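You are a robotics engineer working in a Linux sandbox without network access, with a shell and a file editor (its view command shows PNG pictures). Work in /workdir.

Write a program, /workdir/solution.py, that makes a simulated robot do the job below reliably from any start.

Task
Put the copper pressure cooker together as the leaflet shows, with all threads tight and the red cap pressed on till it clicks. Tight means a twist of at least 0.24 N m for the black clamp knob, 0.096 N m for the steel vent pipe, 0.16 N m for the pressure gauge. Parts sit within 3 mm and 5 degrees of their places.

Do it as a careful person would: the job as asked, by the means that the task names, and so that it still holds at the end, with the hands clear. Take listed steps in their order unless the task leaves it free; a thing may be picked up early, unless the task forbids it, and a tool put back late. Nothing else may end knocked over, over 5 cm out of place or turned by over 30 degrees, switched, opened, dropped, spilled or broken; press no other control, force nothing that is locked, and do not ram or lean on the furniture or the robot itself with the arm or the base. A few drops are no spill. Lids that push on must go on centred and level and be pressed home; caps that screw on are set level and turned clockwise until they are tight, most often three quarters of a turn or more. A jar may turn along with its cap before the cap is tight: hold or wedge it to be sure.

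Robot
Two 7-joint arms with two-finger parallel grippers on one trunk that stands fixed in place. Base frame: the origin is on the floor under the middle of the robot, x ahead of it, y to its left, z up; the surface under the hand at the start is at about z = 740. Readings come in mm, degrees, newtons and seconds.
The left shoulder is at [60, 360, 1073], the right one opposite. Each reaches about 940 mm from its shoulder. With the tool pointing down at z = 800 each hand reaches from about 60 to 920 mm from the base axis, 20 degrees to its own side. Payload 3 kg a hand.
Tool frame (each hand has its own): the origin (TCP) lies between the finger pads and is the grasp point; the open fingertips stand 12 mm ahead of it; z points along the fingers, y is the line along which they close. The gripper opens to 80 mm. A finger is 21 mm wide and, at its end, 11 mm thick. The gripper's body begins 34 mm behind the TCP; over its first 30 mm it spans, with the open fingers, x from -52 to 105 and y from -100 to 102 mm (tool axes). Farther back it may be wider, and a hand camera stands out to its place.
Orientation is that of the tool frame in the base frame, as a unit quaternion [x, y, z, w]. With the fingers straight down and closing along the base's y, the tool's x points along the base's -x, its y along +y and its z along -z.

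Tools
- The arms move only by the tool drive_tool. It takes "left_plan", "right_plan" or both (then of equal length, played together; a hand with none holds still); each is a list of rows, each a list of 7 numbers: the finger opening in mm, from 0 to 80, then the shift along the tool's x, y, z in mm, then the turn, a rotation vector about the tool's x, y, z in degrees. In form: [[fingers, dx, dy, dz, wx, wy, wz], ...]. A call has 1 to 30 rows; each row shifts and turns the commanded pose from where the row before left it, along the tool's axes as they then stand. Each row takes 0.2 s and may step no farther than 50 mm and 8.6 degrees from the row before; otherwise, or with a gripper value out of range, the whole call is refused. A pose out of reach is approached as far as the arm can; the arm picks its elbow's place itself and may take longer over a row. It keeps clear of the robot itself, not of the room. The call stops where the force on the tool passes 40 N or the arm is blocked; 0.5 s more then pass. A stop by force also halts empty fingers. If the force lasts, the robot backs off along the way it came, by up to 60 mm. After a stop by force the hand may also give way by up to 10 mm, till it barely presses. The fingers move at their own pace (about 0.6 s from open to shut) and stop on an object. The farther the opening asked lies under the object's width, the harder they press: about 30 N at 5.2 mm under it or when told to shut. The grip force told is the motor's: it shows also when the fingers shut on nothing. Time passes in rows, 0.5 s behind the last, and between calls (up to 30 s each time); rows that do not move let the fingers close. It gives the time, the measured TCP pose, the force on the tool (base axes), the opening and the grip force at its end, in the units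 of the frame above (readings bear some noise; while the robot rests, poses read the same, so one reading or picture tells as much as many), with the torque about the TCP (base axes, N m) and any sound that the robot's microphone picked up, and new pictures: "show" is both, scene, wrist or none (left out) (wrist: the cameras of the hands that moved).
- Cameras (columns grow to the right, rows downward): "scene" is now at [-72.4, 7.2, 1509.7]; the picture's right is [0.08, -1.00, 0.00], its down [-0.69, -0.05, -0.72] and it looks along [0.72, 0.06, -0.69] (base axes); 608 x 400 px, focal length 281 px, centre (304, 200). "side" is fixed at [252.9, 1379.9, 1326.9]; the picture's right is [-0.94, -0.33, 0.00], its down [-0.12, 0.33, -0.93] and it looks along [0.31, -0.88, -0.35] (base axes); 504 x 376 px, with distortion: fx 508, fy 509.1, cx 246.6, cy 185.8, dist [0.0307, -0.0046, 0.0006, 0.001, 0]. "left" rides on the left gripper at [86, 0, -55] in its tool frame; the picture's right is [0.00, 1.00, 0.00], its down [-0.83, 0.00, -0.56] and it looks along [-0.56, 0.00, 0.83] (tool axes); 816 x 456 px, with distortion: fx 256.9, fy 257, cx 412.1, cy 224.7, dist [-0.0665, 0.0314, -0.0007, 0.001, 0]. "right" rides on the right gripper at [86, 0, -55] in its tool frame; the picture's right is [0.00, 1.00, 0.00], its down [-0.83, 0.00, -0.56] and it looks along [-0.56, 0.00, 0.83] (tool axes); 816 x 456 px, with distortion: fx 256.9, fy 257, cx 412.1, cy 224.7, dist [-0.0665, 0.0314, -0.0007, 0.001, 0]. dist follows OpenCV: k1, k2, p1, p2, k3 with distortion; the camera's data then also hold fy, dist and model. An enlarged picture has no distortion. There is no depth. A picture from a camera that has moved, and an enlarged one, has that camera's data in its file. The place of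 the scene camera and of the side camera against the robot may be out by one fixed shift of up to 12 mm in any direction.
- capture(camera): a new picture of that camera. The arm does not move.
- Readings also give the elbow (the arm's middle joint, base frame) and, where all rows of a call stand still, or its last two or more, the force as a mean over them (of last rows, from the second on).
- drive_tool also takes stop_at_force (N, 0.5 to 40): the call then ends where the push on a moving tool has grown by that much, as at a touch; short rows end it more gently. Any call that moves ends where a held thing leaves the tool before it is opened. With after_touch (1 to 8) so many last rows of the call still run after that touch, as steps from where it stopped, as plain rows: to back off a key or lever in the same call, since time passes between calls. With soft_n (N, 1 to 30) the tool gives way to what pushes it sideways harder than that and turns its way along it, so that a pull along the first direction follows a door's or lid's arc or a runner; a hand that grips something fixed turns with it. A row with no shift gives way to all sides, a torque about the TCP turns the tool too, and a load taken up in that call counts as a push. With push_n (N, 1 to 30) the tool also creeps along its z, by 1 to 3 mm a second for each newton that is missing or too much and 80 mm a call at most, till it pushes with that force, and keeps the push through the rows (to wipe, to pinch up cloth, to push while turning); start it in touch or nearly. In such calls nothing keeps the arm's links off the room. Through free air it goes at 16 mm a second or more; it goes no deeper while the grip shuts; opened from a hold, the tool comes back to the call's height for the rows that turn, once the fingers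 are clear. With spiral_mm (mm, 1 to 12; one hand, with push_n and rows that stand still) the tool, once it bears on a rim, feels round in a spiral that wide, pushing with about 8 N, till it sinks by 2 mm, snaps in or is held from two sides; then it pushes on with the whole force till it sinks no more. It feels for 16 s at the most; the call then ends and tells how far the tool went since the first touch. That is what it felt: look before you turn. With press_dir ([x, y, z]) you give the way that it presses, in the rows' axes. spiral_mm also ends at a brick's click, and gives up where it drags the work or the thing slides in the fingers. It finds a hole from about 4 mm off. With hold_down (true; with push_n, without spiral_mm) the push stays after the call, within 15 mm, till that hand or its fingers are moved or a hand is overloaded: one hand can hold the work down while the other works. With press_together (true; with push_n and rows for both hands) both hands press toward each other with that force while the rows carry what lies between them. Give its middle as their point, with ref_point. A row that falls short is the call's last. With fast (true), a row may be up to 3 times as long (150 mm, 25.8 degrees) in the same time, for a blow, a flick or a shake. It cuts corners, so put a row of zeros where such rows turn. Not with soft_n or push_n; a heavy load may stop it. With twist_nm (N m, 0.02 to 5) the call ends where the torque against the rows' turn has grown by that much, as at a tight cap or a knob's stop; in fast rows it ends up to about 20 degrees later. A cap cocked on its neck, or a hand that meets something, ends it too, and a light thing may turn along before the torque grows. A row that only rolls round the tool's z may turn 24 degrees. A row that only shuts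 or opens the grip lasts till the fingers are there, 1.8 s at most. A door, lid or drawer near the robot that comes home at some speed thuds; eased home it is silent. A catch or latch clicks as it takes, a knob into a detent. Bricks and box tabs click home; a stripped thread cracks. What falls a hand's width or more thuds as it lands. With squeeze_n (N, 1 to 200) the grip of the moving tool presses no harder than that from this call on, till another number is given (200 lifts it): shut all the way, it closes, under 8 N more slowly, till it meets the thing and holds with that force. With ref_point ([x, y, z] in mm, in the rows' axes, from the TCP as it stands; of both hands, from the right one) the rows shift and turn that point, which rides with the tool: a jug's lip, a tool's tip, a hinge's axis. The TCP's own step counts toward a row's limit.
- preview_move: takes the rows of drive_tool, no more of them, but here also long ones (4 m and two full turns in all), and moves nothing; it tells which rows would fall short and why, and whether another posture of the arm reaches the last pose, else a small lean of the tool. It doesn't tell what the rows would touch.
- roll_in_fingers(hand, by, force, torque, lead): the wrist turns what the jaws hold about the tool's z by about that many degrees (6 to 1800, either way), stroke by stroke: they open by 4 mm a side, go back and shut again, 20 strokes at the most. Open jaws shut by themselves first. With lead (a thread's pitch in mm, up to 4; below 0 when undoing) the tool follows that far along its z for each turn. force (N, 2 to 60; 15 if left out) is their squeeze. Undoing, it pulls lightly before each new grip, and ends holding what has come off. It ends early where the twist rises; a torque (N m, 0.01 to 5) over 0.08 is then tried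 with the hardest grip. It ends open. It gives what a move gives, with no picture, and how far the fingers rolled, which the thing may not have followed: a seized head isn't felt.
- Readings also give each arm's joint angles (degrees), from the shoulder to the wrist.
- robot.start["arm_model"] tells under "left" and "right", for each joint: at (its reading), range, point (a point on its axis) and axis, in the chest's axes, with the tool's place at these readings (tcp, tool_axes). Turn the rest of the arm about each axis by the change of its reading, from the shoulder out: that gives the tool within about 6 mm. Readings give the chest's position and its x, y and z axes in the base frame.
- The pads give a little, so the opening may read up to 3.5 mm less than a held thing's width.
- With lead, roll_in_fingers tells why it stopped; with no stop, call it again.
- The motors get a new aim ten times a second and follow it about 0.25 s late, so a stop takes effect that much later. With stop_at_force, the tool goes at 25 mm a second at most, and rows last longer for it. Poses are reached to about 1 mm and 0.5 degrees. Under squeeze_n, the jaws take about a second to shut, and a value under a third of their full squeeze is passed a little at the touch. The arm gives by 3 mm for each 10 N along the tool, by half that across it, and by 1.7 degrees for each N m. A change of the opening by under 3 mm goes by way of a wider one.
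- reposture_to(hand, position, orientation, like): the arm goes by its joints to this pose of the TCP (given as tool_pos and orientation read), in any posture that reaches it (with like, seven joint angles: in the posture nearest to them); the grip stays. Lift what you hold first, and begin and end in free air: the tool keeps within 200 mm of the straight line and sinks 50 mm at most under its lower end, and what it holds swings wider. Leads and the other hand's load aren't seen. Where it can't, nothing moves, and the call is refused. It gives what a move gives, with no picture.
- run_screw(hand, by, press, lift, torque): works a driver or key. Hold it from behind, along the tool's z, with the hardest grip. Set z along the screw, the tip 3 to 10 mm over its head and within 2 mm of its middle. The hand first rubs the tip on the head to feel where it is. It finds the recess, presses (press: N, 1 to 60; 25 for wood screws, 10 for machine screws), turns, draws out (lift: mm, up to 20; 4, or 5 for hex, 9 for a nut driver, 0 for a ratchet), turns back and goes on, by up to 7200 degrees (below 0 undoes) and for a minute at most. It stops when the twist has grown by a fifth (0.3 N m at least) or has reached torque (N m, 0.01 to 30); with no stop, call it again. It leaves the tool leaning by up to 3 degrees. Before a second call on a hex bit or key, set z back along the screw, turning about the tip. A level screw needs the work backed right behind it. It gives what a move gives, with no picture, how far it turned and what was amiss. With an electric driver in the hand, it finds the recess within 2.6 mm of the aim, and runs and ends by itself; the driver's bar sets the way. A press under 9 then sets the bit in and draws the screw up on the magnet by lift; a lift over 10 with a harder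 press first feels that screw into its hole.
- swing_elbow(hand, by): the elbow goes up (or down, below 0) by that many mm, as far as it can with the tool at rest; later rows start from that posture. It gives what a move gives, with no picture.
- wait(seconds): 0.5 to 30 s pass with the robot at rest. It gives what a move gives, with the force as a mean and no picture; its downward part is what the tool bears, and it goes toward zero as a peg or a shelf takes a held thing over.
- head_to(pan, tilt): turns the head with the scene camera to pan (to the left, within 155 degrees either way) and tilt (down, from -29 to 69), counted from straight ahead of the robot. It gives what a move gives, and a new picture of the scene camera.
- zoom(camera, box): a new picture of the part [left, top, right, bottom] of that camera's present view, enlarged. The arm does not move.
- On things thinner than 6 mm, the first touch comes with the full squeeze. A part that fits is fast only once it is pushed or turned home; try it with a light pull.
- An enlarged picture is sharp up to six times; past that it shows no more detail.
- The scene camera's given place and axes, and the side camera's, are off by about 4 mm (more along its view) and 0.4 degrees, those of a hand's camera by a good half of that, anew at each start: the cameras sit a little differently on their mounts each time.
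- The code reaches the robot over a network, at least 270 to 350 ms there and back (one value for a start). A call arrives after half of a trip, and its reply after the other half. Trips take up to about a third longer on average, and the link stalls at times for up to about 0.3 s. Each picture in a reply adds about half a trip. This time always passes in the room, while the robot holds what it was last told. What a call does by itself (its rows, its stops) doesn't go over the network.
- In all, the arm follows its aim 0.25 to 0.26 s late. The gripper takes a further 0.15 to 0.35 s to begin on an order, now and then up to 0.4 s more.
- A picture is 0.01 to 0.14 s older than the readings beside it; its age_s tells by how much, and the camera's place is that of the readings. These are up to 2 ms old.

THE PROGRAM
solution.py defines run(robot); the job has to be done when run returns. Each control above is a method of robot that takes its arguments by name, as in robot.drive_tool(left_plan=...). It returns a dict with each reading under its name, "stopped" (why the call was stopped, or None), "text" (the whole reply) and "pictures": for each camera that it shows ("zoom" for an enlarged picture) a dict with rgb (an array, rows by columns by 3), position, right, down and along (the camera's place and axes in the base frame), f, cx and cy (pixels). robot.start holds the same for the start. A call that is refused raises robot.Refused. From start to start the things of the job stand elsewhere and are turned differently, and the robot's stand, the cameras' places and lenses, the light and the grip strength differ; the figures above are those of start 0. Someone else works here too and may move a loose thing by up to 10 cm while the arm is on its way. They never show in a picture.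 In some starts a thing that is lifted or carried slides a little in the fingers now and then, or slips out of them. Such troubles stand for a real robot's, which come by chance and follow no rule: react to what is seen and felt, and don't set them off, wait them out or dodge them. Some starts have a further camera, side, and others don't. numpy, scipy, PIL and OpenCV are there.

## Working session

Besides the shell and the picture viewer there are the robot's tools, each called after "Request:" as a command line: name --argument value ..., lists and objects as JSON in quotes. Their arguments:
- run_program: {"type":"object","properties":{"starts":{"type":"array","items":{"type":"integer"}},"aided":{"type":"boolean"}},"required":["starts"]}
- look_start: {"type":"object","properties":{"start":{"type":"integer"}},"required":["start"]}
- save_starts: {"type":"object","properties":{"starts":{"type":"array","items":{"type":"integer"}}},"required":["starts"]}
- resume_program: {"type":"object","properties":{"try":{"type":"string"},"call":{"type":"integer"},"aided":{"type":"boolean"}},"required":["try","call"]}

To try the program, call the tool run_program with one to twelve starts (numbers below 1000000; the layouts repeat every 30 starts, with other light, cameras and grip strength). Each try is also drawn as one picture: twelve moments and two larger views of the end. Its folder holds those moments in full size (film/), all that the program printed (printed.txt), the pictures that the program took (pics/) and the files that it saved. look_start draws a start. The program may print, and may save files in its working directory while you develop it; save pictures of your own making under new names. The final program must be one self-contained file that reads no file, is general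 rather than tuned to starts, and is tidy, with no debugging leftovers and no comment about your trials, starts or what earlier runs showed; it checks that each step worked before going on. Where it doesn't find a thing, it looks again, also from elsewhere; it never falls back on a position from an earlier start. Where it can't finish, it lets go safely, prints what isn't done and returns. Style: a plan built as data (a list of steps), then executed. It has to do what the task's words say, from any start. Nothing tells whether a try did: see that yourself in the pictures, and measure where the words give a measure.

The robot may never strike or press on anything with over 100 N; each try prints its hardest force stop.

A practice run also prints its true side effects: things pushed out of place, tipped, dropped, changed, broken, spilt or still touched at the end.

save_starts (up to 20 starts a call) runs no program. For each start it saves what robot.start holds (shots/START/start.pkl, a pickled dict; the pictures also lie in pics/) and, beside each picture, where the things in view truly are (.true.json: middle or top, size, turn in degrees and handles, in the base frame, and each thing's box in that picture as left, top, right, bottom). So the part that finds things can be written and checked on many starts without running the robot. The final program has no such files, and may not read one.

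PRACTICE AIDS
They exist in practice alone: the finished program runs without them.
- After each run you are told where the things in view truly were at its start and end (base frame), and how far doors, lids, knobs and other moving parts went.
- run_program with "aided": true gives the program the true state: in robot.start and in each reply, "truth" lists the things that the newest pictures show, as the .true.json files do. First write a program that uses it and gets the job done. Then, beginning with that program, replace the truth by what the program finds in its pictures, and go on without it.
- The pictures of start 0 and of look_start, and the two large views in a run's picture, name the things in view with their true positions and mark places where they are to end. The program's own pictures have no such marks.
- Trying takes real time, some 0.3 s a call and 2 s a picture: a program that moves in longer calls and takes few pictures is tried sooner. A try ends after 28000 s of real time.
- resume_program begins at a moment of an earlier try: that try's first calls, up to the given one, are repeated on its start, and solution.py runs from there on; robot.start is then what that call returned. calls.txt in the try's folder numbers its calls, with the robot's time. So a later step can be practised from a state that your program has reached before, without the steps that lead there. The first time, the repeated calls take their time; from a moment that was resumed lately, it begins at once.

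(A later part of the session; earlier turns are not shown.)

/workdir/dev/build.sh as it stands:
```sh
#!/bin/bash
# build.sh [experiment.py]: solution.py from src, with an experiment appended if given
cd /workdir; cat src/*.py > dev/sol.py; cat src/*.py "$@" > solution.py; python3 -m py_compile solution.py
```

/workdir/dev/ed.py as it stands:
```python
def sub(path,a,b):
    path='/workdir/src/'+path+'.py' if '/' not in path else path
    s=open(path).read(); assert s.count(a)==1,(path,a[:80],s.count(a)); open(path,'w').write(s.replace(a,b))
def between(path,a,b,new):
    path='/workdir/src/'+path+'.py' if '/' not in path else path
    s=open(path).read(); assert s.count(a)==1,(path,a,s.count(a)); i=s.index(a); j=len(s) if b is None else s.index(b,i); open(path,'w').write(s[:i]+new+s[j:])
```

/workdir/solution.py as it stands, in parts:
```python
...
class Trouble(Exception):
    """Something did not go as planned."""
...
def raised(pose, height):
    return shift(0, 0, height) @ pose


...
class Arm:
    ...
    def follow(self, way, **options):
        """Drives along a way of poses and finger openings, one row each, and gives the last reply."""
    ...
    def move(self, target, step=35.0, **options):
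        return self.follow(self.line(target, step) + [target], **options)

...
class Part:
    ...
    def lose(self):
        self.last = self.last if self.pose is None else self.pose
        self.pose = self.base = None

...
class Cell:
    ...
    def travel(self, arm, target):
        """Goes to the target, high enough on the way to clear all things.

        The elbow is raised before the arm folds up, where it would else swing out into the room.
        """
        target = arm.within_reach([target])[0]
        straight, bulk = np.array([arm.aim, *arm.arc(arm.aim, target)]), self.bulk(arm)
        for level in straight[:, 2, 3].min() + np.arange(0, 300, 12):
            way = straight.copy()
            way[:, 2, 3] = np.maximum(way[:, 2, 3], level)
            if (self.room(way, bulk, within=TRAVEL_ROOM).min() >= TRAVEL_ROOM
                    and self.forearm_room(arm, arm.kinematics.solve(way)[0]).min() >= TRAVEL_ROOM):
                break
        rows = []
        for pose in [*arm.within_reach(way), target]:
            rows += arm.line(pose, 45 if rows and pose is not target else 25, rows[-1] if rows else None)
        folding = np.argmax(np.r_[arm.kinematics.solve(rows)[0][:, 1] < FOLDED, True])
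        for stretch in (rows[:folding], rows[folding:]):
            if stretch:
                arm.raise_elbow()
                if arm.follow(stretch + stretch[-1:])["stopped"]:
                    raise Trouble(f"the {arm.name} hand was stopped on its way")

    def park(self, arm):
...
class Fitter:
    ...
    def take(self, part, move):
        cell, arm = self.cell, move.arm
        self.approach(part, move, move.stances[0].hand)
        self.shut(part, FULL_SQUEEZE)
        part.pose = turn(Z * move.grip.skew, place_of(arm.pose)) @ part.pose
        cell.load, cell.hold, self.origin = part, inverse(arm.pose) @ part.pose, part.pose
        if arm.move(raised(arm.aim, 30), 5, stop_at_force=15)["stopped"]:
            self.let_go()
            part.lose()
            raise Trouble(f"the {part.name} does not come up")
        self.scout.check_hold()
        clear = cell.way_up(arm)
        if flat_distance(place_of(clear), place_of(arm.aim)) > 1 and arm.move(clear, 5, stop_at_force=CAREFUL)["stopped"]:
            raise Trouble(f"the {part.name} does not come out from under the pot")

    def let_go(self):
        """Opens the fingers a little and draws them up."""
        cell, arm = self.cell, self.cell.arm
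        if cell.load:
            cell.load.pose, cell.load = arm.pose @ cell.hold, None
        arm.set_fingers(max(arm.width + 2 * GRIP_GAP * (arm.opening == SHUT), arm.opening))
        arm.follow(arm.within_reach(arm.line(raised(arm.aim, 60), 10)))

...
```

Request:
run_program --starts '[100,101,102,103,104,105,106,107,108,109]'

```text
start 100: the program ran to its end; ended at 1768 s after 872 calls; force stops 0; side effects: none; picture: runs/046_start100/film.png
truly, at the start (base frame, mm): copper cooker pot middle [740.0, 146.0, 800.0], turned -90.0 degrees; cross trivet middle [848.0, 341.0, 748.0], turned -45.0 degrees; steel steamer insert middle [885.0, -32.0, 771.0], turned -113.0 degrees; blue sealing ring middle [723.0, 457.0, 745.0], turned -87.0 degrees; steel cooker lid middle [717.0, -168.0, 764.0], turned -19.0 degrees; brass valve weight middle [670.0, 440.0, 753.0], turned 76.0 degrees; black clamp knob middle [630.0, 369.0, 749.0], turned -146.0 degrees; black clamp knob middle [558.0, 334.0, 749.0], turned 24.0 degrees; steel vent pipe middle [657.0, 317.0, 756.0], turned -124.0 degrees; red safety cap middle [593.0, 71.0, 756.0], turned -90.0 degrees; pressure gauge middle [593.0, 21.0, 771.0], turned -90.0 degrees
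truly, at the end (base frame, mm): copper cooker pot middle [742.0, 144.0, 800.0], turned -90.0 degrees; cross trivet middle [742.0, 144.0, 753.0], turned 0.0 degrees; steel steamer insert middle [742.0, 144.0, 792.0], turned -82.0 degrees; blue sealing ring middle [742.0, 144.0, 835.0], turned -116.0 degrees; steel cooker lid middle [742.0, 144.0, 858.0], turned -89.0 degrees; brass valve weight middle [712.0, 188.0, 884.0], turned 61.0 degrees; black clamp knob middle [741.0, 254.0, 854.0], turned 155.0 degrees; black clamp knob middle [742.0, 34.0, 854.0], turned -89.0 degrees; steel vent pipe middle [712.0, 187.0, 870.0], turned -78.0 degrees; red safety cap middle [712.0, 100.0, 862.0], turned 149.0 degrees; pressure gauge middle [795.0, 144.0, 877.0], turned -28.0 degrees

start 101: the program ran to its end; ended at 1810 s after 868 calls; force stops 0; side effects: none; picture: runs/046_start101/film.png
truly, at the start (base frame, mm): copper cooker pot middle [740.0, 75.0, 800.0], turned -90.0 degrees; cross trivet middle [880.0, 302.0, 748.0], turned -32.0 degrees; steel steamer insert middle [871.0, -112.0, 771.0], turned -101.0 degrees; blue sealing ring middle [703.0, 347.0, 745.0], turned -83.0 degrees; steel cooker lid middle [667.0, -288.0, 764.0], turned 126.0 degrees; brass valve weight middle [575.0, 268.0, 753.0], turned 171.0 degrees; black clamp knob middle [718.0, 358.0, 749.0], turned 104.0 degrees; black clamp knob middle [598.0, 375.0, 749.0], turned -23.0 degrees; steel vent pipe middle [695.0, 304.0, 756.0], turned 5.0 degrees; red safety cap middle [566.0, -149.0, 748.0], turned -144.0 degrees; pressure gauge middle [541.0, -12.0, 763.0], turned -47.0 degrees
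truly, at the end (base frame, mm): copper cooker pot middle [741.0, 78.0, 800.0], turned -93.0 degrees; cross trivet middle [741.0, 79.0, 753.0], turned -93.0 degrees; steel steamer insert middle [742.0, 78.0, 792.0], turned -89.0 degrees; blue sealing ring middle [741.0, 78.0, 835.0], turned -115.0 degrees; steel cooker lid middle [742.0, 79.0, 858.0], turned -93.0 degrees; brass valve weight middle [715.0, 124.0, 884.0], turned 168.0 degrees; black clamp knob middle [747.0, 188.0, 854.0], turned -86.0 degrees; black clamp knob middle [735.0, -31.0, 854.0], turned -152.0 degrees; steel vent pipe middle [714.0, 124.0, 870.0], turned 49.0 degrees; red safety cap middle [710.0, 37.0, 862.0], turned -148.0 degrees; pressure gauge middle [795.0, 76.0, 877.0], turned 64.0 degrees

start 102: the program ran to its end; ended at 1771 s after 872 calls; force stops 0; side effects: none; picture: runs/046_start102/film.png
truly, at the start (base frame, mm): copper cooker pot middle [740.0, 146.0, 800.0], turned -90.0 degrees; cross trivet middle [837.0, 393.0, 748.0], turned -64.0 degrees; steel steamer insert middle [885.0, -24.0, 771.0], turned -90.0 degrees; blue sealing ring middle [696.0, 421.0, 745.0], turned -78.0 degrees; steel cooker lid middle [706.0, -168.0, 764.0], turned -36.0 degrees; brass valve weight middle [593.0, 121.0, 761.0], turned -90.0 degrees; black clamp knob middle [592.0, 478.0, 749.0], turned 20.0 degrees; black clamp knob middle [575.0, 389.0, 749.0], turned -108.0 degrees; steel vent pipe middle [673.0, 403.0, 756.0], turned 166.0 degrees; red safety cap middle [545.0, 67.0, 748.0], turned -132.0 degrees; pressure gauge middle [593.0, 21.0, 771.0], turned -90.0 degrees
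truly, at the end (base frame, mm): copper cooker pot middle [737.0, 143.0, 800.0], turned -94.0 degrees; cross trivet middle [737.0, 143.0, 753.0], turned -94.0 degrees; steel steamer insert middle [738.0, 143.0, 792.0], turned -64.0 degrees; blue sealing ring middle [737.0, 144.0, 835.0], turned -113.0 degrees; steel cooker lid middle [737.0, 144.0, 858.0], turned -94.0 degrees; brass valve weight middle [709.0, 188.0, 884.0], turned -138.0 degrees; black clamp knob middle [730.0, 33.0, 854.0], turned -74.0 degrees; black clamp knob middle [745.0, 253.0, 854.0], turned 111.0 degrees; steel vent pipe middle [710.0, 189.0, 870.0], turned -164.0 degrees; red safety cap middle [704.0, 102.0, 862.0], turned 166.0 degrees; pressure gauge middle [790.0, 140.0, 877.0], turned -34.0 degrees

start 103: the program ran to its end; ended at 2065 s after 985 calls; force stops 0; side effects: none; picture: runs/046_start103/film.png
truly, at the start (base frame, mm): copper cooker pot middle [740.0, 4.0, 800.0], turned -90.0 degrees; cross trivet middle [852.0, 244.0, 748.0], turned -29.0 degrees; steel steamer insert middle [885.0, -166.0, 771.0], turned -90.0 degrees; blue sealing ring middle [679.0, 287.0, 745.0], turned -76.0 degrees; steel cooker lid middle [698.0, -294.0, 764.0], turned -16.0 degrees; brass valve weight middle [690.0, 239.0, 753.0], turned 72.0 degrees; black clamp knob middle [614.0, 292.0, 751.0], turned 120.0 degrees; black clamp knob middle [678.0, 268.0, 749.0], turned 31.0 degrees; steel vent pipe middle [569.0, 208.0, 756.0], turned 155.0 degrees; red safety cap middle [555.0, -72.0, 748.0], turned 67.0 degrees; pressure gauge middle [593.0, -121.0, 771.0], turned -90.0 degrees
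truly, at the end (base frame, mm): copper cooker pot middle [740.0, 2.0, 800.0], turned -93.0 degrees; cross trivet middle [740.0, 2.0, 753.0], turned 86.0 degrees; steel steamer insert middle [742.0, 3.0, 792.0], turned -63.0 degrees; blue sealing ring middle [740.0, 2.0, 835.0], turned -94.0 degrees; steel cooker lid middle [740.0, 2.0, 858.0], turned -93.0 degrees; brass valve weight middle [713.0, 47.0, 884.0], turned 69.0 degrees; black clamp knob middle [734.0, -108.0, 854.0], turned 102.0 degrees; black clamp knob middle [746.0, 112.0, 854.0], turned -131.0 degrees; steel vent pipe middle [712.0, 47.0, 870.0], turned -149.0 degrees; red safety cap middle [708.0, -39.0, 862.0], turned 170.0 degrees; pressure gauge middle [793.0, 0.0, 877.0], turned -57.0 degrees
mount trivet: the trivet is not where it was.

start 104: the program ran to its end; ended at 2024 s after 985 calls; force stops 0; side effects: none; picture: runs/046_start104/film.png
truly, at the start (base frame, mm): copper cooker pot middle [776.0, 40.0, 800.0], turned -90.0 degrees; cross trivet middle [871.0, 245.0, 748.0], turned -45.0 degrees; steel steamer insert middle [940.0, -166.0, 771.0], turned -90.0 degrees; blue sealing ring middle [718.0, 355.0, 745.0], turned -101.0 degrees; steel cooker lid middle [726.0, -330.0, 764.0], turned 114.0 degrees; brass valve weight middle [629.0, 15.0, 761.0], turned -90.0 degrees; black clamp knob middle [733.0, 355.0, 749.0], turned 117.0 degrees; black clamp knob middle [614.0, 206.0, 749.0], turned 44.0 degrees; steel vent pipe middle [572.0, 115.0, 756.0], turned 30.0 degrees; red safety cap middle [629.0, -35.0, 756.0], turned -90.0 degrees; pressure gauge middle [629.0, -85.0, 771.0], turned -90.0 degrees
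truly, at the end (base frame, mm): copper cooker pot middle [776.0, 40.0, 800.0], turned -92.0 degrees; cross trivet middle [775.0, 40.0, 753.0], turned -92.0 degrees; steel steamer insert middle [775.0, 40.0, 792.0], turned -61.0 degrees; blue sealing ring middle [776.0, 40.0, 835.0], turned -132.0 degrees; steel cooker lid middle [775.0, 40.0, 858.0], turned -92.0 degrees; brass valve weight middle [746.0, 83.0, 884.0], turned -151.0 degrees; black clamp knob middle [773.0, -70.0, 854.0], turned 79.0 degrees; black clamp knob middle [779.0, 150.0, 854.0], turned -12.0 degrees; steel vent pipe middle [746.0, 84.0, 870.0], turned 110.0 degrees; red safety cap middle [743.0, -3.0, 862.0], turned -62.0 degrees; pressure gauge middle [828.0, 38.0, 877.0], turned -29.0 degrees
mount ring: the ring is not where it was.
mount gauge: the gauge does not come up.

start 105: the program ran to its end; ended at 1724 s after 843 calls; force stops 0; side effects: none; picture: runs/046_start105/film.png
truly, at the start (base frame, mm): copper cooker pot middle [740.0, 146.0, 800.0], turned -90.0 degrees; cross trivet middle [835.0, 351.0, 748.0], turned -45.0 degrees; steel steamer insert middle [869.0, -39.0, 771.0], turned -106.0 degrees; blue sealing ring middle [714.0, 473.0, 745.0], turned -64.0 degrees; steel cooker lid middle [681.0, -239.0, 764.0], turned -72.0 degrees; brass valve weight middle [593.0, 172.0, 761.0], turned -78.0 degrees; black clamp knob middle [560.0, 411.0, 749.0], turned 164.0 degrees; black clamp knob middle [545.0, 255.0, 749.0], turned -164.0 degrees; steel vent pipe middle [619.0, 338.0, 756.0], turned -66.0 degrees; red safety cap middle [536.0, 86.0, 748.0], turned 79.0 degrees; pressure gauge middle [543.0, -21.0, 763.0], turned 128.0 degrees
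truly, at the end (base frame, mm): copper cooker pot middle [739.0, 147.0, 800.0], turned -93.0 degrees; cross trivet middle [739.0, 146.0, 753.0], turned -2.0 degrees; steel steamer insert middle [738.0, 146.0, 792.0], turned -79.0 degrees; blue sealing ring middle [739.0, 147.0, 835.0], turned -83.0 degrees; steel cooker lid middle [739.0, 147.0, 858.0], turned -92.0 degrees; brass valve weight middle [711.0, 192.0, 884.0], turned -110.0 degrees; black clamp knob middle [734.0, 37.0, 854.0], turned 64.0 degrees; black clamp knob middle [744.0, 257.0, 854.0], turned 45.0 degrees; steel vent pipe middle [710.0, 192.0, 870.0], turned -24.0 degrees; red safety cap middle [707.0, 105.0, 862.0], turned 95.0 degrees; pressure gauge middle [792.0, 145.0, 877.0], turned -174.0 degrees

start 106: the program ran to its end; ended at 1976 s after 937 calls; force stops 0; side effects: none; picture: runs/046_start106/film.png
truly, at the start (base frame, mm): copper cooker pot middle [776.0, -31.0, 800.0], turned -90.0 degrees; cross trivet middle [888.0, 183.0, 748.0], turned -47.0 degrees; steel steamer insert middle [921.0, -201.0, 771.0], turned -90.0 degrees; blue sealing ring middle [720.0, 280.0, 745.0], turned -80.0 degrees; steel cooker lid middle [725.0, -310.0, 764.0], turned -18.0 degrees; brass valve weight middle [702.0, 223.0, 753.0], turned 156.0 degrees; black clamp knob middle [648.0, 135.0, 749.0], turned -34.0 degrees; black clamp knob middle [623.0, 240.0, 749.0], turned -82.0 degrees; steel vent pipe middle [749.0, 283.0, 756.0], turned -85.0 degrees; red safety cap middle [629.0, -106.0, 756.0], turned -90.0 degrees; pressure gauge middle [629.0, -156.0, 771.0], turned -90.0 degrees
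truly, at the end (base frame, mm): copper cooker pot middle [773.0, -34.0, 800.0], turned -91.0 degrees; cross trivet middle [772.0, -34.0, 753.0], turned -91.0 degrees; steel steamer insert middle [773.0, -33.0, 792.0], turned -61.0 degrees; blue sealing ring middle [772.0, -33.0, 835.0], turned -67.0 degrees; steel cooker lid middle [773.0, -33.0, 858.0], turned -91.0 degrees; brass valve weight middle [743.0, 10.0, 884.0], turned 140.0 degrees; black clamp knob middle [775.0, 76.0, 854.0], turned -100.0 degrees; black clamp knob middle [771.0, -144.0, 854.0], turned -114.0 degrees; steel vent pipe middle [743.0, 11.0, 870.0], turned -103.0 degrees; red safety cap middle [742.0, -76.0, 862.0], turned -62.0 degrees; pressure gauge middle [826.0, -34.0, 877.0], turned -88.0 degrees

start 107: the program ran to its end; ended at 1880 s after 917 calls; force stops 0; side effects: none; picture: runs/046_start107/film.png
truly, at the start (base frame, mm): copper cooker pot middle [740.0, 146.0, 800.0], turned -90.0 degrees; cross trivet middle [891.0, 372.0, 748.0], turned -43.0 degrees; steel steamer insert middle [895.0, -63.0, 771.0], turned -122.0 degrees; blue sealing ring middle [681.0, 415.0, 745.0], turned -88.0 degrees; steel cooker lid middle [702.0, -243.0, 764.0], turned -134.0 degrees; brass valve weight middle [680.0, 407.0, 753.0], turned 9.0 degrees; black clamp knob middle [607.0, 313.0, 749.0], turned -113.0 degrees; black clamp knob middle [562.0, 380.0, 749.0], turned 35.0 degrees; steel vent pipe middle [572.0, 497.0, 756.0], turned -7.0 degrees; red safety cap middle [593.0, 71.0, 756.0], turned -90.0 degrees; pressure gauge middle [600.0, -91.0, 763.0], turned -55.0 degrees
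truly, at the end (base frame, mm): copper cooker pot middle [735.0, 140.0, 800.0], turned -93.0 degrees; cross trivet middle [734.0, 141.0, 753.0], turned -94.0 degrees; steel steamer insert middle [735.0, 140.0, 792.0], turned -35.0 degrees; blue sealing ring middle [735.0, 141.0, 835.0], turned -120.0 degrees; steel cooker lid middle [735.0, 140.0, 858.0], turned -94.0 degrees; brass valve weight middle [707.0, 184.0, 884.0], turned -10.0 degrees; black clamp knob middle [742.0, 250.0, 854.0], turned -162.0 degrees; black clamp knob middle [729.0, 31.0, 854.0], turned 7.0 degrees; steel vent pipe middle [707.0, 185.0, 870.0], turned 20.0 degrees; red safety cap middle [702.0, 98.0, 862.0], turned 175.0 degrees; pressure gauge middle [788.0, 137.0, 877.0], turned 14.0 degrees

start 108: the program ran to its end; ended at 1774 s after 873 calls; force stops 0; side effects: none; picture: runs/046_start108/film.png
truly, at the start (base frame, mm): copper cooker pot middle [740.0, 146.0, 800.0], turned -90.0 degrees; cross trivet middle [835.0, 351.0, 748.0], turned -45.0 degrees; steel steamer insert middle [885.0, -45.0, 771.0], turned -81.0 degrees; blue sealing ring middle [687.0, 470.0, 745.0], turned -122.0 degrees; steel cooker lid middle [646.0, -233.0, 764.0], turned -134.0 degrees; brass valve weight middle [555.0, 270.0, 757.0], turned 170.0 degrees; black clamp knob middle [701.0, 466.0, 749.0], turned 5.0 degrees; black clamp knob middle [613.0, 298.0, 757.0], turned 73.0 degrees; steel vent pipe middle [589.0, 200.0, 764.0], turned -103.0 degrees; red safety cap middle [551.0, 80.0, 748.0], turned -29.0 degrees; pressure gauge middle [593.0, 21.0, 771.0], turned -90.0 degrees
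truly, at the end (base frame, mm): copper cooker pot middle [741.0, 146.0, 800.0], turned -92.0 degrees; cross trivet middle [740.0, 145.0, 753.0], turned -2.0 degrees; steel steamer insert middle [741.0, 146.0, 792.0], turned -8.0 degrees; blue sealing ring middle [741.0, 146.0, 835.0], turned -154.0 degrees; steel cooker lid middle [740.0, 145.0, 858.0], turned -92.0 degrees; brass valve weight middle [712.0, 189.0, 884.0], turned 107.0 degrees; black clamp knob middle [737.0, 36.0, 854.0], turned -69.0 degrees; black clamp knob middle [744.0, 256.0, 854.0], turned -57.0 degrees; steel vent pipe middle [711.0, 190.0, 870.0], turned -67.0 degrees; red safety cap middle [708.0, 103.0, 862.0], turned 70.0 degrees; pressure gauge middle [793.0, 143.0, 877.0], turned -25.0 degrees
mount insert: the insert does not come up.

start 109: the program ran to its end; ended at 1999 s after 915 calls; force stops 0; side effects: none; picture: runs/046_start109/film.png
truly, at the start (base frame, mm): copper cooker pot middle [740.0, 4.0, 800.0], turned -90.0 degrees; cross trivet middle [851.0, 239.0, 748.0], turned -47.0 degrees; steel steamer insert middle [885.0, -166.0, 771.0], turned -90.0 degrees; blue sealing ring middle [695.0, 279.0, 745.0], turned -64.0 degrees; steel cooker lid middle [714.0, -305.0, 764.0], turned -29.0 degrees; brass valve weight middle [546.0, 136.0, 753.0], turned -48.0 degrees; black clamp knob middle [705.0, 265.0, 749.0], turned 88.0 degrees; black clamp knob middle [571.0, 209.0, 749.0], turned 138.0 degrees; steel vent pipe middle [651.0, 299.0, 756.0], turned 113.0 degrees; red safety cap middle [593.0, -71.0, 756.0], turned -90.0 degrees; pressure gauge middle [593.0, -121.0, 771.0], turned -90.0 degrees
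truly, at the end (base frame, mm): copper cooker pot middle [740.0, 1.0, 800.0], turned -95.0 degrees; cross trivet middle [741.0, 1.0, 753.0], turned -95.0 degrees; steel steamer insert middle [741.0, 1.0, 792.0], turned -50.0 degrees; blue sealing ring middle [740.0, 1.0, 835.0], turned -87.0 degrees; steel cooker lid middle [740.0, 1.0, 858.0], turned -95.0 degrees; brass valve weight middle [714.0, 48.0, 884.0], turned -113.0 degrees; black clamp knob middle [750.0, 111.0, 854.0], turned -30.0 degrees; black clamp knob middle [731.0, -108.0, 854.0], turned 172.0 degrees; steel vent pipe middle [714.0, 47.0, 870.0], turned 81.0 degrees; red safety cap middle [706.0, -39.0, 862.0], turned -66.0 degrees; pressure gauge middle [793.0, -4.0, 877.0], turned -65.0 degrees
mount insert: the right hand was stopped on its way.
```

View /workdir/runs/046_start109/film.png

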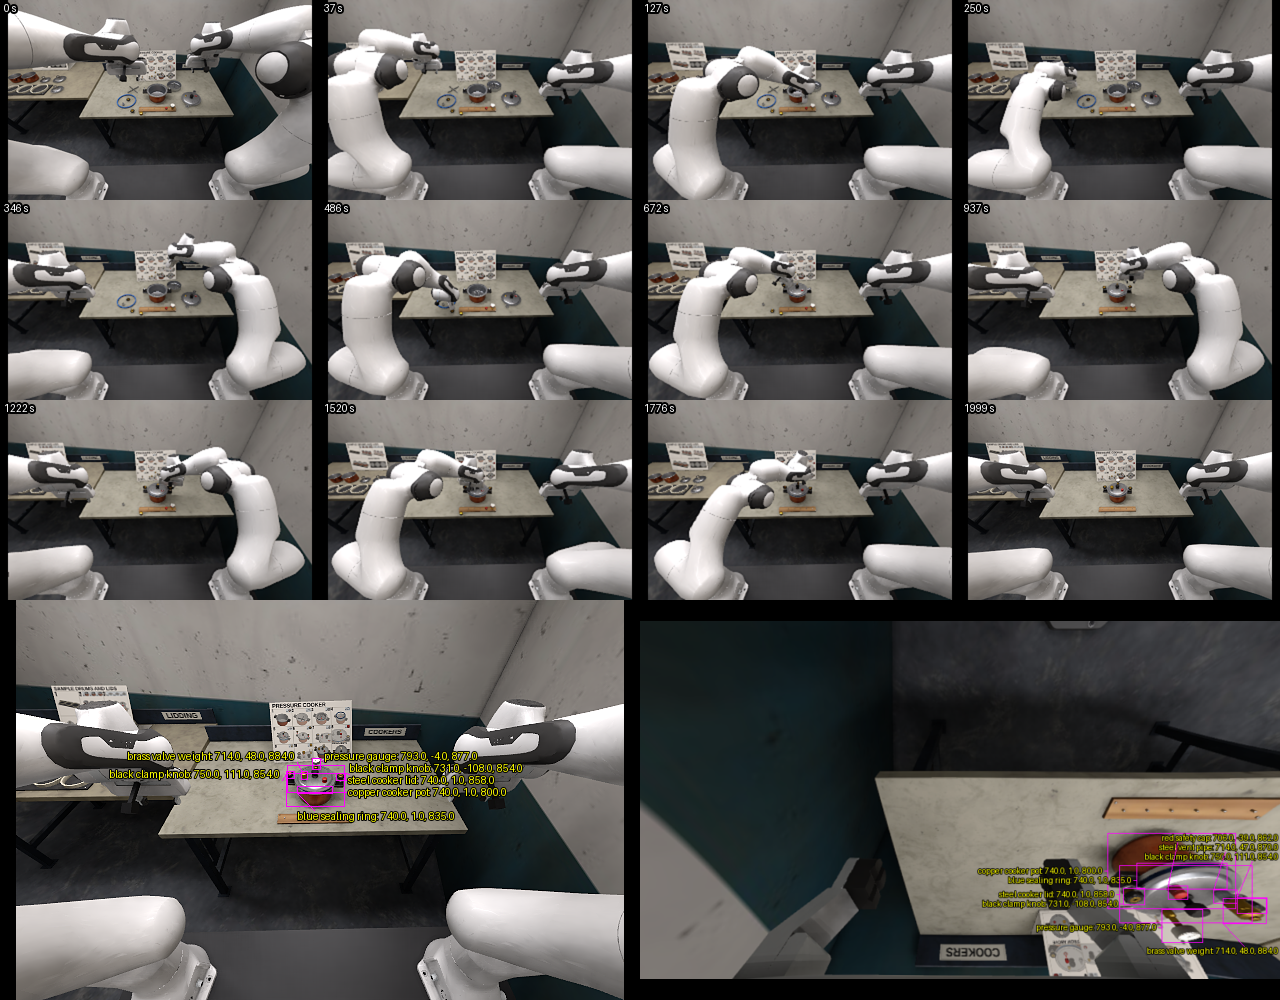

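```bash
cd /workdir; for s in 100 101 102 103 104 105 106 107 108 109; do echo "$s: $(cat runs/046_start$s/printed.txt | tr '\n' ' ' | cut -c1-300)"; done; ls runs/046_start109; df -h /workdir | tail -1; du -sh runs | tail -1; head -3 runs/046_start109/calls.txt
```

```text
100: 
101: 
102: 
103: mount trivet: the trivet is not where it was. 
104: mount ring: the ring is not where it was. mount gauge: the gauge does not come up. 
105: 
106: 
107: 
108: mount insert: the insert does not come up. 
109: mount insert: the right hand was stopped on its way. 
calls.txt
film
film.png
pics
printed.txt
solution.py
/dev/vda        252G   15G   67G  19% /
14G	runs
1 2.9 s drive_tool
2 5.9 s drive_tool
3 6.4 s zoom
```

```bash
cd /workdir; for s in 60 61 62; do echo == $s; grep -E "SCREW|torque" runs/041_start$s/log.txt | cut -c1-170; done; grep -h "! drive_tool" runs/04[01]_*/log.txt runs/038_*/log.txt | sed 's/.*! //; s/row [0-9]*/row N/' | sort | uniq -c | sort -rn | head -20
```

```text
== 60
[657s c285 cpu222] SCREW first knob
[880s c388 cpu247] SCREW second knob
[1008s c447 cpu257] SCREW first knob
[1063s c470 cpu261]   torque 0.085 gf22.5 goal 0.323 turned 2220 0.07 0.06 0.05 0.07 0.10 F [ 0.6 -0.4  0.1]
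[1084s c481 cpu261]   torque 0.440 gf21.6 goal 0.323 turned 2420 0.41 0.47 F [-0.2  0.4 -0.2]
[1100s c490 cpu268] SCREW second knob
[1172s c525 cpu274]   torque 0.340 gf22.2 goal 0.323 turned 2220 0.21 0.25 0.22 0.15 0.13 0.23 0.13 0.30 0.34 0.34 F [-0.5 -1.3 -0.5]
[1184s c533 cpu279] SCREW first knob
[1222s c549 cpu284]   torque 0.485 gf24.0 goal 0.323 turned 2381 0.02 0.47 0.50 F [0.5 0.7 0.9]
[1318s c597 cpu303] SCREW vent pipe
[1459s c674 cpu309]   torque 0.016 gf19.6 goal 0.150 turned 1100 0.03 -0.01 0.02 0.01 0.00 F [ 1.3 -2.4  1.4]
[1493s c695 cpu309]   torque 0.165 gf20.1 goal 0.150 turned 1300 0.10 0.23 F [ 0.8 -1.3  0.6]
[1721s c809 cpu344] SCREW gauge
[1821s c858 cpu348]   torque 0.266 gf12.0 goal 0.227 turned 1100 0.28 0.25 F [ 2.8 -0.3  0.3]
== 61
[718s c304 cpu263] SCREW first knob
[928s c409 cpu291] SCREW second knob
[1091s c487 cpu301] SCREW first knob
[1158s c521 cpu306]   torque 0.193 gf20.9 goal 0.323 turned 2220 0.14 0.07 0.09 0.09 0.23 0.16 0.17 0.18 0.17 0.14 0.09 F [ 0.8  1.1 -0.9]
[1175s c534 cpu306]   torque 0.324 gf26.4 goal 0.323 turned 2220 0.23 0.23 0.29 0.27 0.31 0.33 0.26 0.16 0.27 0.38 F [1.1 0.3 0.3]
[1187s c542 cpu312] SCREW second knob
[1246s c567 cpu316]   torque 0.399 gf21.1 goal 0.323 turned 2220 0.34 0.23 0.23 0.18 0.09 0.38 0.41 F [-2.6 -4.1  0. ]
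[1257s c575 cpu322] SCREW first knob
[1295s c590 cpu327]   torque 0.354 gf20.7 goal 0.323 turned 2220 0.13 0.30 0.41 F [2.1 0.9 0. ]
[1381s c631 cpu349] SCREW vent pipe
[1520s c703 cpu355]   torque 0.010 gf15.2 goal 0.150 turned 1100 -0.00 -0.00 -0.02 0.04 -0.03 F [0.2 0.4 0.2]
[1558s c728 cpu355]   torque 0.185 gf18.7 goal 0.150 turned 1300 0.08 0.06 0.07 0.07 -0.03 0.00 0.05 0.15 0.10 0.17 0.20 F [ 0.2 -0.7 -0.2]
[1759s c823 cpu397] SCREW gauge
[1909s c882 cpu408]   torque 0.277 gf14.1 goal 0.227 turned 1100 0.26 0.29 F [ 1.9  0.5 -0.7]
== 62
[659s c287 cpu232] SCREW first knob
[896s c392 cpu279] SCREW second knob
[1031s c458 cpu289] SCREW first knob
[1092s c486 cpu293]   torque 0.025 gf22.4 goal 0.323 turned 2220 0.04 0.01 -0.03 0.01 0.04 F [ 0.3  0.5 -0.4]
[1110s c498 cpu293]   torque 0.335 gf22.0 goal 0.323 turned 2420 0.17 0.28 0.39 F [ 0.7 -1.   0.1]
[1123s c506 cpu299] SCREW second knob
[1178s c530 cpu304]   torque 0.361 gf21.8 goal 0.323 turned 2220 0.21 0.13 0.09 0.28 0.29 0.43 F [-1.6 -2.7  0.1]
[1194s c539 cpu309] SCREW first knob
[1234s c556 cpu314]   torque 0.360 gf21.1 goal 0.323 turned 2420 0.05 0.22 0.50 F [ 1.7 -0.8 -1. ]
[1312s c599 cpu333] SCREW vent pipe
[1435s c666 cpu340]   torque 0.009 gf18.7 goal 0.150 turned 1100 0.01 0.01 0.00 0.01 -0.03 F [0.2 0.  0.3]
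[1464s c685 cpu340]   torque 0.175 gf18.6 goal 0.150 turned 1300 -0.09 0.03 0.13 0.22 F [-0.7  0.2  0.5]
[1685s c793 cpu384] SCREW gauge
[1851s c862 cpu395]   torque 0.254 gf15.1 goal 0.227 turned 1100 0.27 0.24 F [-2.3  0.3 -0.1]
     19 drive_tool ['heard: snap']
      3 drive_tool ['stopped in row N (left hand): the held thing left the tool; the commanded pose is now the measured one']
      2 drive_tool ['heard: thud', 'stopped in row N (left hand): the held thing left the tool; the commanded pose is now the measured one']
      1 drive_tool ['stopped in row N (right hand): the held thing left the tool; the commanded pose is now the measured one']
```

```bash
cd /workdir; for d in runs/038_* runs/041_*; do echo "== $d"; awk '/SCREW/{n=$0; sub(/.*SCREW /,"",n); k++} /torque/ && n ~ /knob/ {s=$0; sub(/.*gf/,"gf",s); sub(/goal [0-9.]* turned /,"",s); sub(/ F .*/,"",s); print "  " k, substr(n,1,3), s} /INSPECTED.*knob/ && k>2 {s=$0; sub(/.*INSPECTED [a-z]* knob /,"",s); sub(/\] .*/,"]",s); print "        " s}' $d/log.txt | grep -v '^        '; done
```

```text
== runs/038_start80
  3 fir gf20.0 2220 0.13 0.17 0.21 0.14 0.19 0.26 0.21 0.24 0.38 0.38
  4 sec gf20.4 2220 0.25 0.36 0.39
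  5 fir gf22.2 2220 0.36 0.24 0.36 0.26 0.26 0.23 0.18 0.12 0.32 0.43
== runs/038_start81
  3 fir gf18.6 2220 0.15 0.26 0.30 0.24 0.32 0.07 0.13 0.06 0.06 0.21 0.41
  3 fir gf25.2 2220 0.17 0.03 0.30 0.41
  4 sec gf18.4 2220 0.24 0.22 0.19 0.24 0.20 0.10 0.10 0.23 0.23 0.21 0.33
  4 sec gf25.3 2220 0.19 0.12 0.31 0.37
  5 fir gf17.3 2220 0.13 0.08 0.11 0.35 0.27 0.22 0.23 0.17 0.11 0.01 0.30
  5 fir gf26.0 2220 0.22 0.13 0.16 0.46 0.44
== runs/038_start82
  3 fir gf22.0 2220 0.11 0.06 0.12 0.15 0.17 0.21 0.24 0.23 0.29 0.32 0.29
  3 fir gf23.2 2220 0.11 0.18 0.31 0.32 0.41
  4 sec gf23.3 2220 0.28 0.18 0.15 0.06 0.27 0.35 0.21 0.29 0.32 0.49
  5 fir gf23.6 2220 0.23 0.20 0.12 0.13 0.39 0.48
== runs/038_start83
  3 fir gf25.1 2220 0.10 0.04 0.01 0.04 0.02
  3 fir gf23.8 2420 0.03 0.35 0.37
  4 sec gf23.0 2220 0.12 0.06 0.28 0.27 0.39
  5 fir gf25.0 2420 0.06 0.11 0.46 0.32
== runs/038_start84
  3 fir gf20.0 2220 0.05 0.07 0.07 0.08 0.08
  3 fir gf20.3 2420 0.31 0.25 0.19 0.20 0.11 0.05 0.34 0.31
  4 sec gf22.0 2220 0.15 0.13 -0.02 0.28 0.24 0.27 0.31 0.47
  5 fir gf23.8 2420 0.47 0.35
== runs/038_start85
  3 fir gf18.7 2220 0.03 0.02 0.04 0.10 0.10 0.13 0.18 0.13 0.16 0.27 0.31
  3 fir gf22.6 2220 0.30 0.17 0.10 0.33 0.31 0.36
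  4 sec gf21.1 2220 0.21 0.20 0.20 0.26 0.30 0.18 0.12 -0.03 0.35 0.47
  5 fir gf19.6 2220 0.24 0.26 0.19 0.13 0.14 0.43 0.48
== runs/038_start86
  3 fir gf21.6 2220 0.19 0.24 0.21 0.07 0.07 0.32 0.23 0.37 0.42
  4 sec gf20.7 2220 0.33 0.35
  5 fir gf21.7 2220 0.42 0.41
== runs/038_start87
  3 fir gf21.1 2220 0.03 0.04 0.08 0.03 0.06
  3 fir gf19.3 2420 0.20 0.21 0.14 0.05 0.18 0.32 0.37
  4 sec gf22.2 2220 0.39 0.32
  5 fir gf19.9 2331 -0.03 0.30 0.36
== runs/038_start88
  3 fir gf19.3 2220 0.11 0.11 0.12 0.09 0.02 0.19 0.22 0.32 0.27 0.43
  4 sec gf19.7 2220 0.18 0.13 -0.11 0.29 0.39
  5 fir gf18.8 2220 -0.01 0.37 0.31
== runs/038_start89
== runs/041_start60
  3 fir gf22.5 2220 0.07 0.06 0.05 0.07 0.10
  3 fir gf21.6 2420 0.41 0.47
  4 sec gf22.2 2220 0.21 0.25 0.22 0.15 0.13 0.23 0.13 0.30 0.34 0.34
  5 fir gf24.0 2381 0.02 0.47 0.50
== runs/041_start61
  3 fir gf20.9 2220 0.14 0.07 0.09 0.09 0.23 0.16 0.17 0.18 0.17 0.14 0.09
  3 fir gf26.4 2220 0.23 0.23 0.29 0.27 0.31 0.33 0.26 0.16 0.27 0.38
  4 sec gf21.1 2220 0.34 0.23 0.23 0.18 0.09 0.38 0.41
  5 fir gf20.7 2220 0.13 0.30 0.41
== runs/041_start62
  3 fir gf22.4 2220 0.04 0.01 -0.03 0.01 0.04
  3 fir gf22.0 2420 0.17 0.28 0.39
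  4 sec gf21.8 2220 0.21 0.13 0.09 0.28 0.29 0.43
  5 fir gf21.1 2420 0.05 0.22 0.50
== runs/041_start63
  3 fir gf22.3 2220 -0.02 -0.02 0.04 -0.08 -0.02
  3 fir gf19.6 2420 0.25 0.21 0.09 0.37 0.33
  4 sec gf20.4 2220 0.03 0.25 0.31 0.47
  5 fir gf20.6 2420 0.27 0.22 0.15 0.16 0.37 0.34
== runs/041_start64
  3 fir gf20.3 2220 0.22 0.25 0.29 0.18 0.23 0.09 0.12 0.24 0.22 0.42 0.30
  4 sec gf20.3 2220 0.37 0.45
  5 fir gf19.6 2220 0.08 0.32 0.30 0.30 0.26 0.18 0.10 0.10 -0.06 0.40 0.33
== runs/041_start65
  3 fir gf24.1 2220 -0.04 -0.00 -0.02 0.06 0.00
  3 fir gf23.8 2420 0.40 0.37
  4 sec gf23.9 2220 0.24 0.27 0.27 0.35 0.32
  5 fir gf23.7 2420 -0.12 0.34 0.40
== runs/041_start66
  3 fir gf20.6 2220 -0.00 0.03 0.05 0.04 -0.02
  3 fir gf20.5 2420 0.41 0.33
  4 sec gf17.9 2220 0.14 0.22 0.36 0.30
  5 fir gf20.8 2420 0.40 0.38
== runs/041_start67
  3 fir gf23.1 2220 -0.05 -0.02 0.02 -0.02 0.05
  3 fir gf19.7 2420 0.18 0.14 0.14 0.06 0.01 0.31 0.36
  4 sec gf19.4 2220 0.15 0.09 0.09 0.20 0.20 0.19 0.22 0.34 0.41
  5 fir gf23.0 2420 0.34 0.28 0.26 0.07 0.11 0.21 0.44
== runs/041_start68
  3 fir gf18.6 2220 0.03 0.01 0.07 0.07 0.04
  3 fir gf18.0 2420 0.12 0.11 0.07 -0.06 0.34 0.18 0.30 0.24 0.28 0.15 0.16
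  3 fir gf24.7 2420 0.32 0.30 0.19 0.24 0.12 0.05 0.20 0.34 0.42
  4 sec gf19.0 2220 0.13 0.10 0.09 -0.08 0.20 0.20 0.24 0.29 0.29 0.31 0.31
  4 sec gf23.5 2220 0.08 0.06 0.33 0.35
  5 fir gf20.2 2420 0.37 0.35
== runs/041_start89
  3 fir gf22.4 2220 -0.00 0.03 0.02 -0.03 -0.00
  3 fir gf20.5 2420 0.30 0.23 0.15 0.09 0.28 0.48
  4 sec gf20.0 2220 0.15 0.20 0.32 0.41
  5 fir gf20.0 2420 0.17 -0.00 0.13 0.00 0.26 0.54
```

```bash
cd /workdir; for d in runs/038_start8[0-8] runs/041_*; do echo "== $d $(awk '/SCREW/{n=$0; sub(/.*SCREW /,"",n); k++} /torque/ && n ~ /first/ && k==5 {s=$0; sub(/.*turned [0-9]* /,"",s); sub(/ F .*/,"",s); printf "(%d steps) ", split(s,a," ")} /INSPECTED first knob/ && k>2 {s=$0; sub(/.*TRUE first knob /,"",s); sub(/ T[0-9].*/,"",s); p=$0; sub(/.*TRUE pot [^y]*/,"",p); sub(/ T.*/,"",p); printf "%s pot %s | ", s, p}' $d/log.txt)"; done
```

```text
== runs/038_start80 [740.0, 183.0, 854.0] y-65.0 pot y-90.0 | (10 steps) [744.0, 182.0, 854.0] y-68.0 pot y-92.0 | 
== runs/038_start81 [740.0, 43.0, 854.0] y17.0 pot y-90.0 | (11 steps) (5 steps) [744.0, 43.0, 854.0] y15.0 pot y-92.0 | 
== runs/038_start82 [740.0, 254.0, 854.0] y-78.0 pot y-90.0 | (6 steps) [743.0, 254.0, 854.0] y-81.0 pot y-92.0 | 
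== runs/038_start83 [741.0, 255.0, 854.0] y111.0 pot y-91.0 | (4 steps) [742.0, 255.0, 854.0] y110.0 pot y-92.0 | 
== runs/038_start84 [741.0, 183.0, 854.0] y59.0 pot y-91.0 | (2 steps) [742.0, 182.0, 854.0] y58.0 pot y-92.0 | 
== runs/038_start85 [742.0, 114.0, 854.0] y157.0 pot y-90.0 | (7 steps) [745.0, 116.0, 854.0] y155.0 pot y-92.0 | 
== runs/038_start86 [742.0, 114.0, 854.0] y120.0 pot y-90.0 | (2 steps) [743.0, 114.0, 854.0] y119.0 pot y-91.0 | 
== runs/038_start87 [747.0, 115.0, 854.0] y-40.0 pot y-93.0 | (3 steps) [749.0, 115.0, 854.0] y-41.0 pot y-94.0 | 
== runs/038_start88 [740.0, 113.0, 854.0] y-37.0 pot y-90.0 | (3 steps) [740.0, 113.0, 854.0] y-37.0 pot y-90.0 | 
== runs/041_start60 [743.0, 257.0, 854.0] y-126.0 pot y-91.0 | (3 steps) [746.0, 256.0, 854.0] y-128.0 pot y-93.0 | 
== runs/041_start61 [746.0, 114.0, 854.0] y169.0 pot y-92.0 | (3 steps) [748.0, 115.0, 854.0] y167.0 pot y-93.0 | 
== runs/041_start62 [776.0, 78.0, 854.0] y50.0 pot y-90.0 | (3 steps) [778.0, 80.0, 854.0] y49.0 pot y-91.0 | 
== runs/041_start63 [743.0, 115.0, 854.0] y132.0 pot y-91.0 | (6 steps) [746.0, 115.0, 854.0] y131.0 pot y-93.0 | 
== runs/041_start64 [778.0, 150.0, 854.0] y-37.0 pot y-90.0 | (11 steps) [784.0, 151.0, 854.0] y-40.0 pot y-94.0 | 
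== runs/041_start65 [744.0, 45.0, 854.0] y-157.0 pot y-91.0 | (3 steps) [745.0, 45.0, 854.0] y-158.0 pot y-92.0 | 
== runs/041_start66 [777.0, 219.0, 854.0] y-28.0 pot y-91.0 | (2 steps) [777.0, 219.0, 854.0] y-28.0 pot y-91.0 | 
== runs/041_start67 [777.0, 77.0, 854.0] y125.0 pot y-90.0 | (7 steps) [778.0, 77.0, 854.0] y124.0 pot y-91.0 | 
== runs/041_start68 [746.0, 257.0, 854.0] y88.0 pot y-93.0 | (2 steps) [748.0, 256.0, 854.0] y87.0 pot y-94.0 | 
== runs/041_start89 [742.0, 255.0, 854.0] y68.0 pot y-91.0 | (6 steps) [744.0, 255.0, 854.0] y67.0 pot y-92.0 | 
```

```bash
cd /workdir/dev && cat > /tmp/e.py <<'E'
from ed import *
sub('g_cell','''                if arm.follow(stretch + stretch[-1:])["stopped"]:
                    raise Trouble(f"the {arm.name} hand was stopped on its way")
''','''                if why := arm.follow(stretch + stretch[-1:])["stopped"]:
                    raise Trouble(f"the {arm.name} hand was stopped on its way ({why})")
''')
sub('k_fitter','''        if arm.move(raised(arm.aim, 30), 5, stop_at_force=15)["stopped"]:
            self.let_go()
            part.lose()
            raise Trouble(f"the {part.name} does not come up")
''','''        if why := arm.move(raised(arm.aim, 30), 5, stop_at_force=15)["stopped"]:
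            self.let_go()
            part.lose()
            raise Trouble(f"the {part.name} does not come up ({why})")
''')
E
PYTHONPATH=. python3 /tmp/e.py; cd /workdir; dev/build.sh; diff dev/final_v1.py solution.py; cp solution.py dev/final_v2.py
```

```text
1204,1205c1204,1205
<                 if arm.follow(stretch + stretch[-1:])["stopped"]:
<                     raise Trouble(f"the {arm.name} hand was stopped on its way")
---
>                 if why := arm.follow(stretch + stretch[-1:])["stopped"]:
>                     raise Trouble(f"the {arm.name} hand was stopped on its way ({why})")
1833c1833
<         if arm.move(raised(arm.aim, 30), 5, stop_at_force=15)["stopped"]:
---
>         if why := arm.move(raised(arm.aim, 30), 5, stop_at_force=15)["stopped"]:
1836c1836
<             raise Trouble(f"the {part.name} does not come up")
---
>             raise Trouble(f"the {part.name} does not come up ({why})")
```

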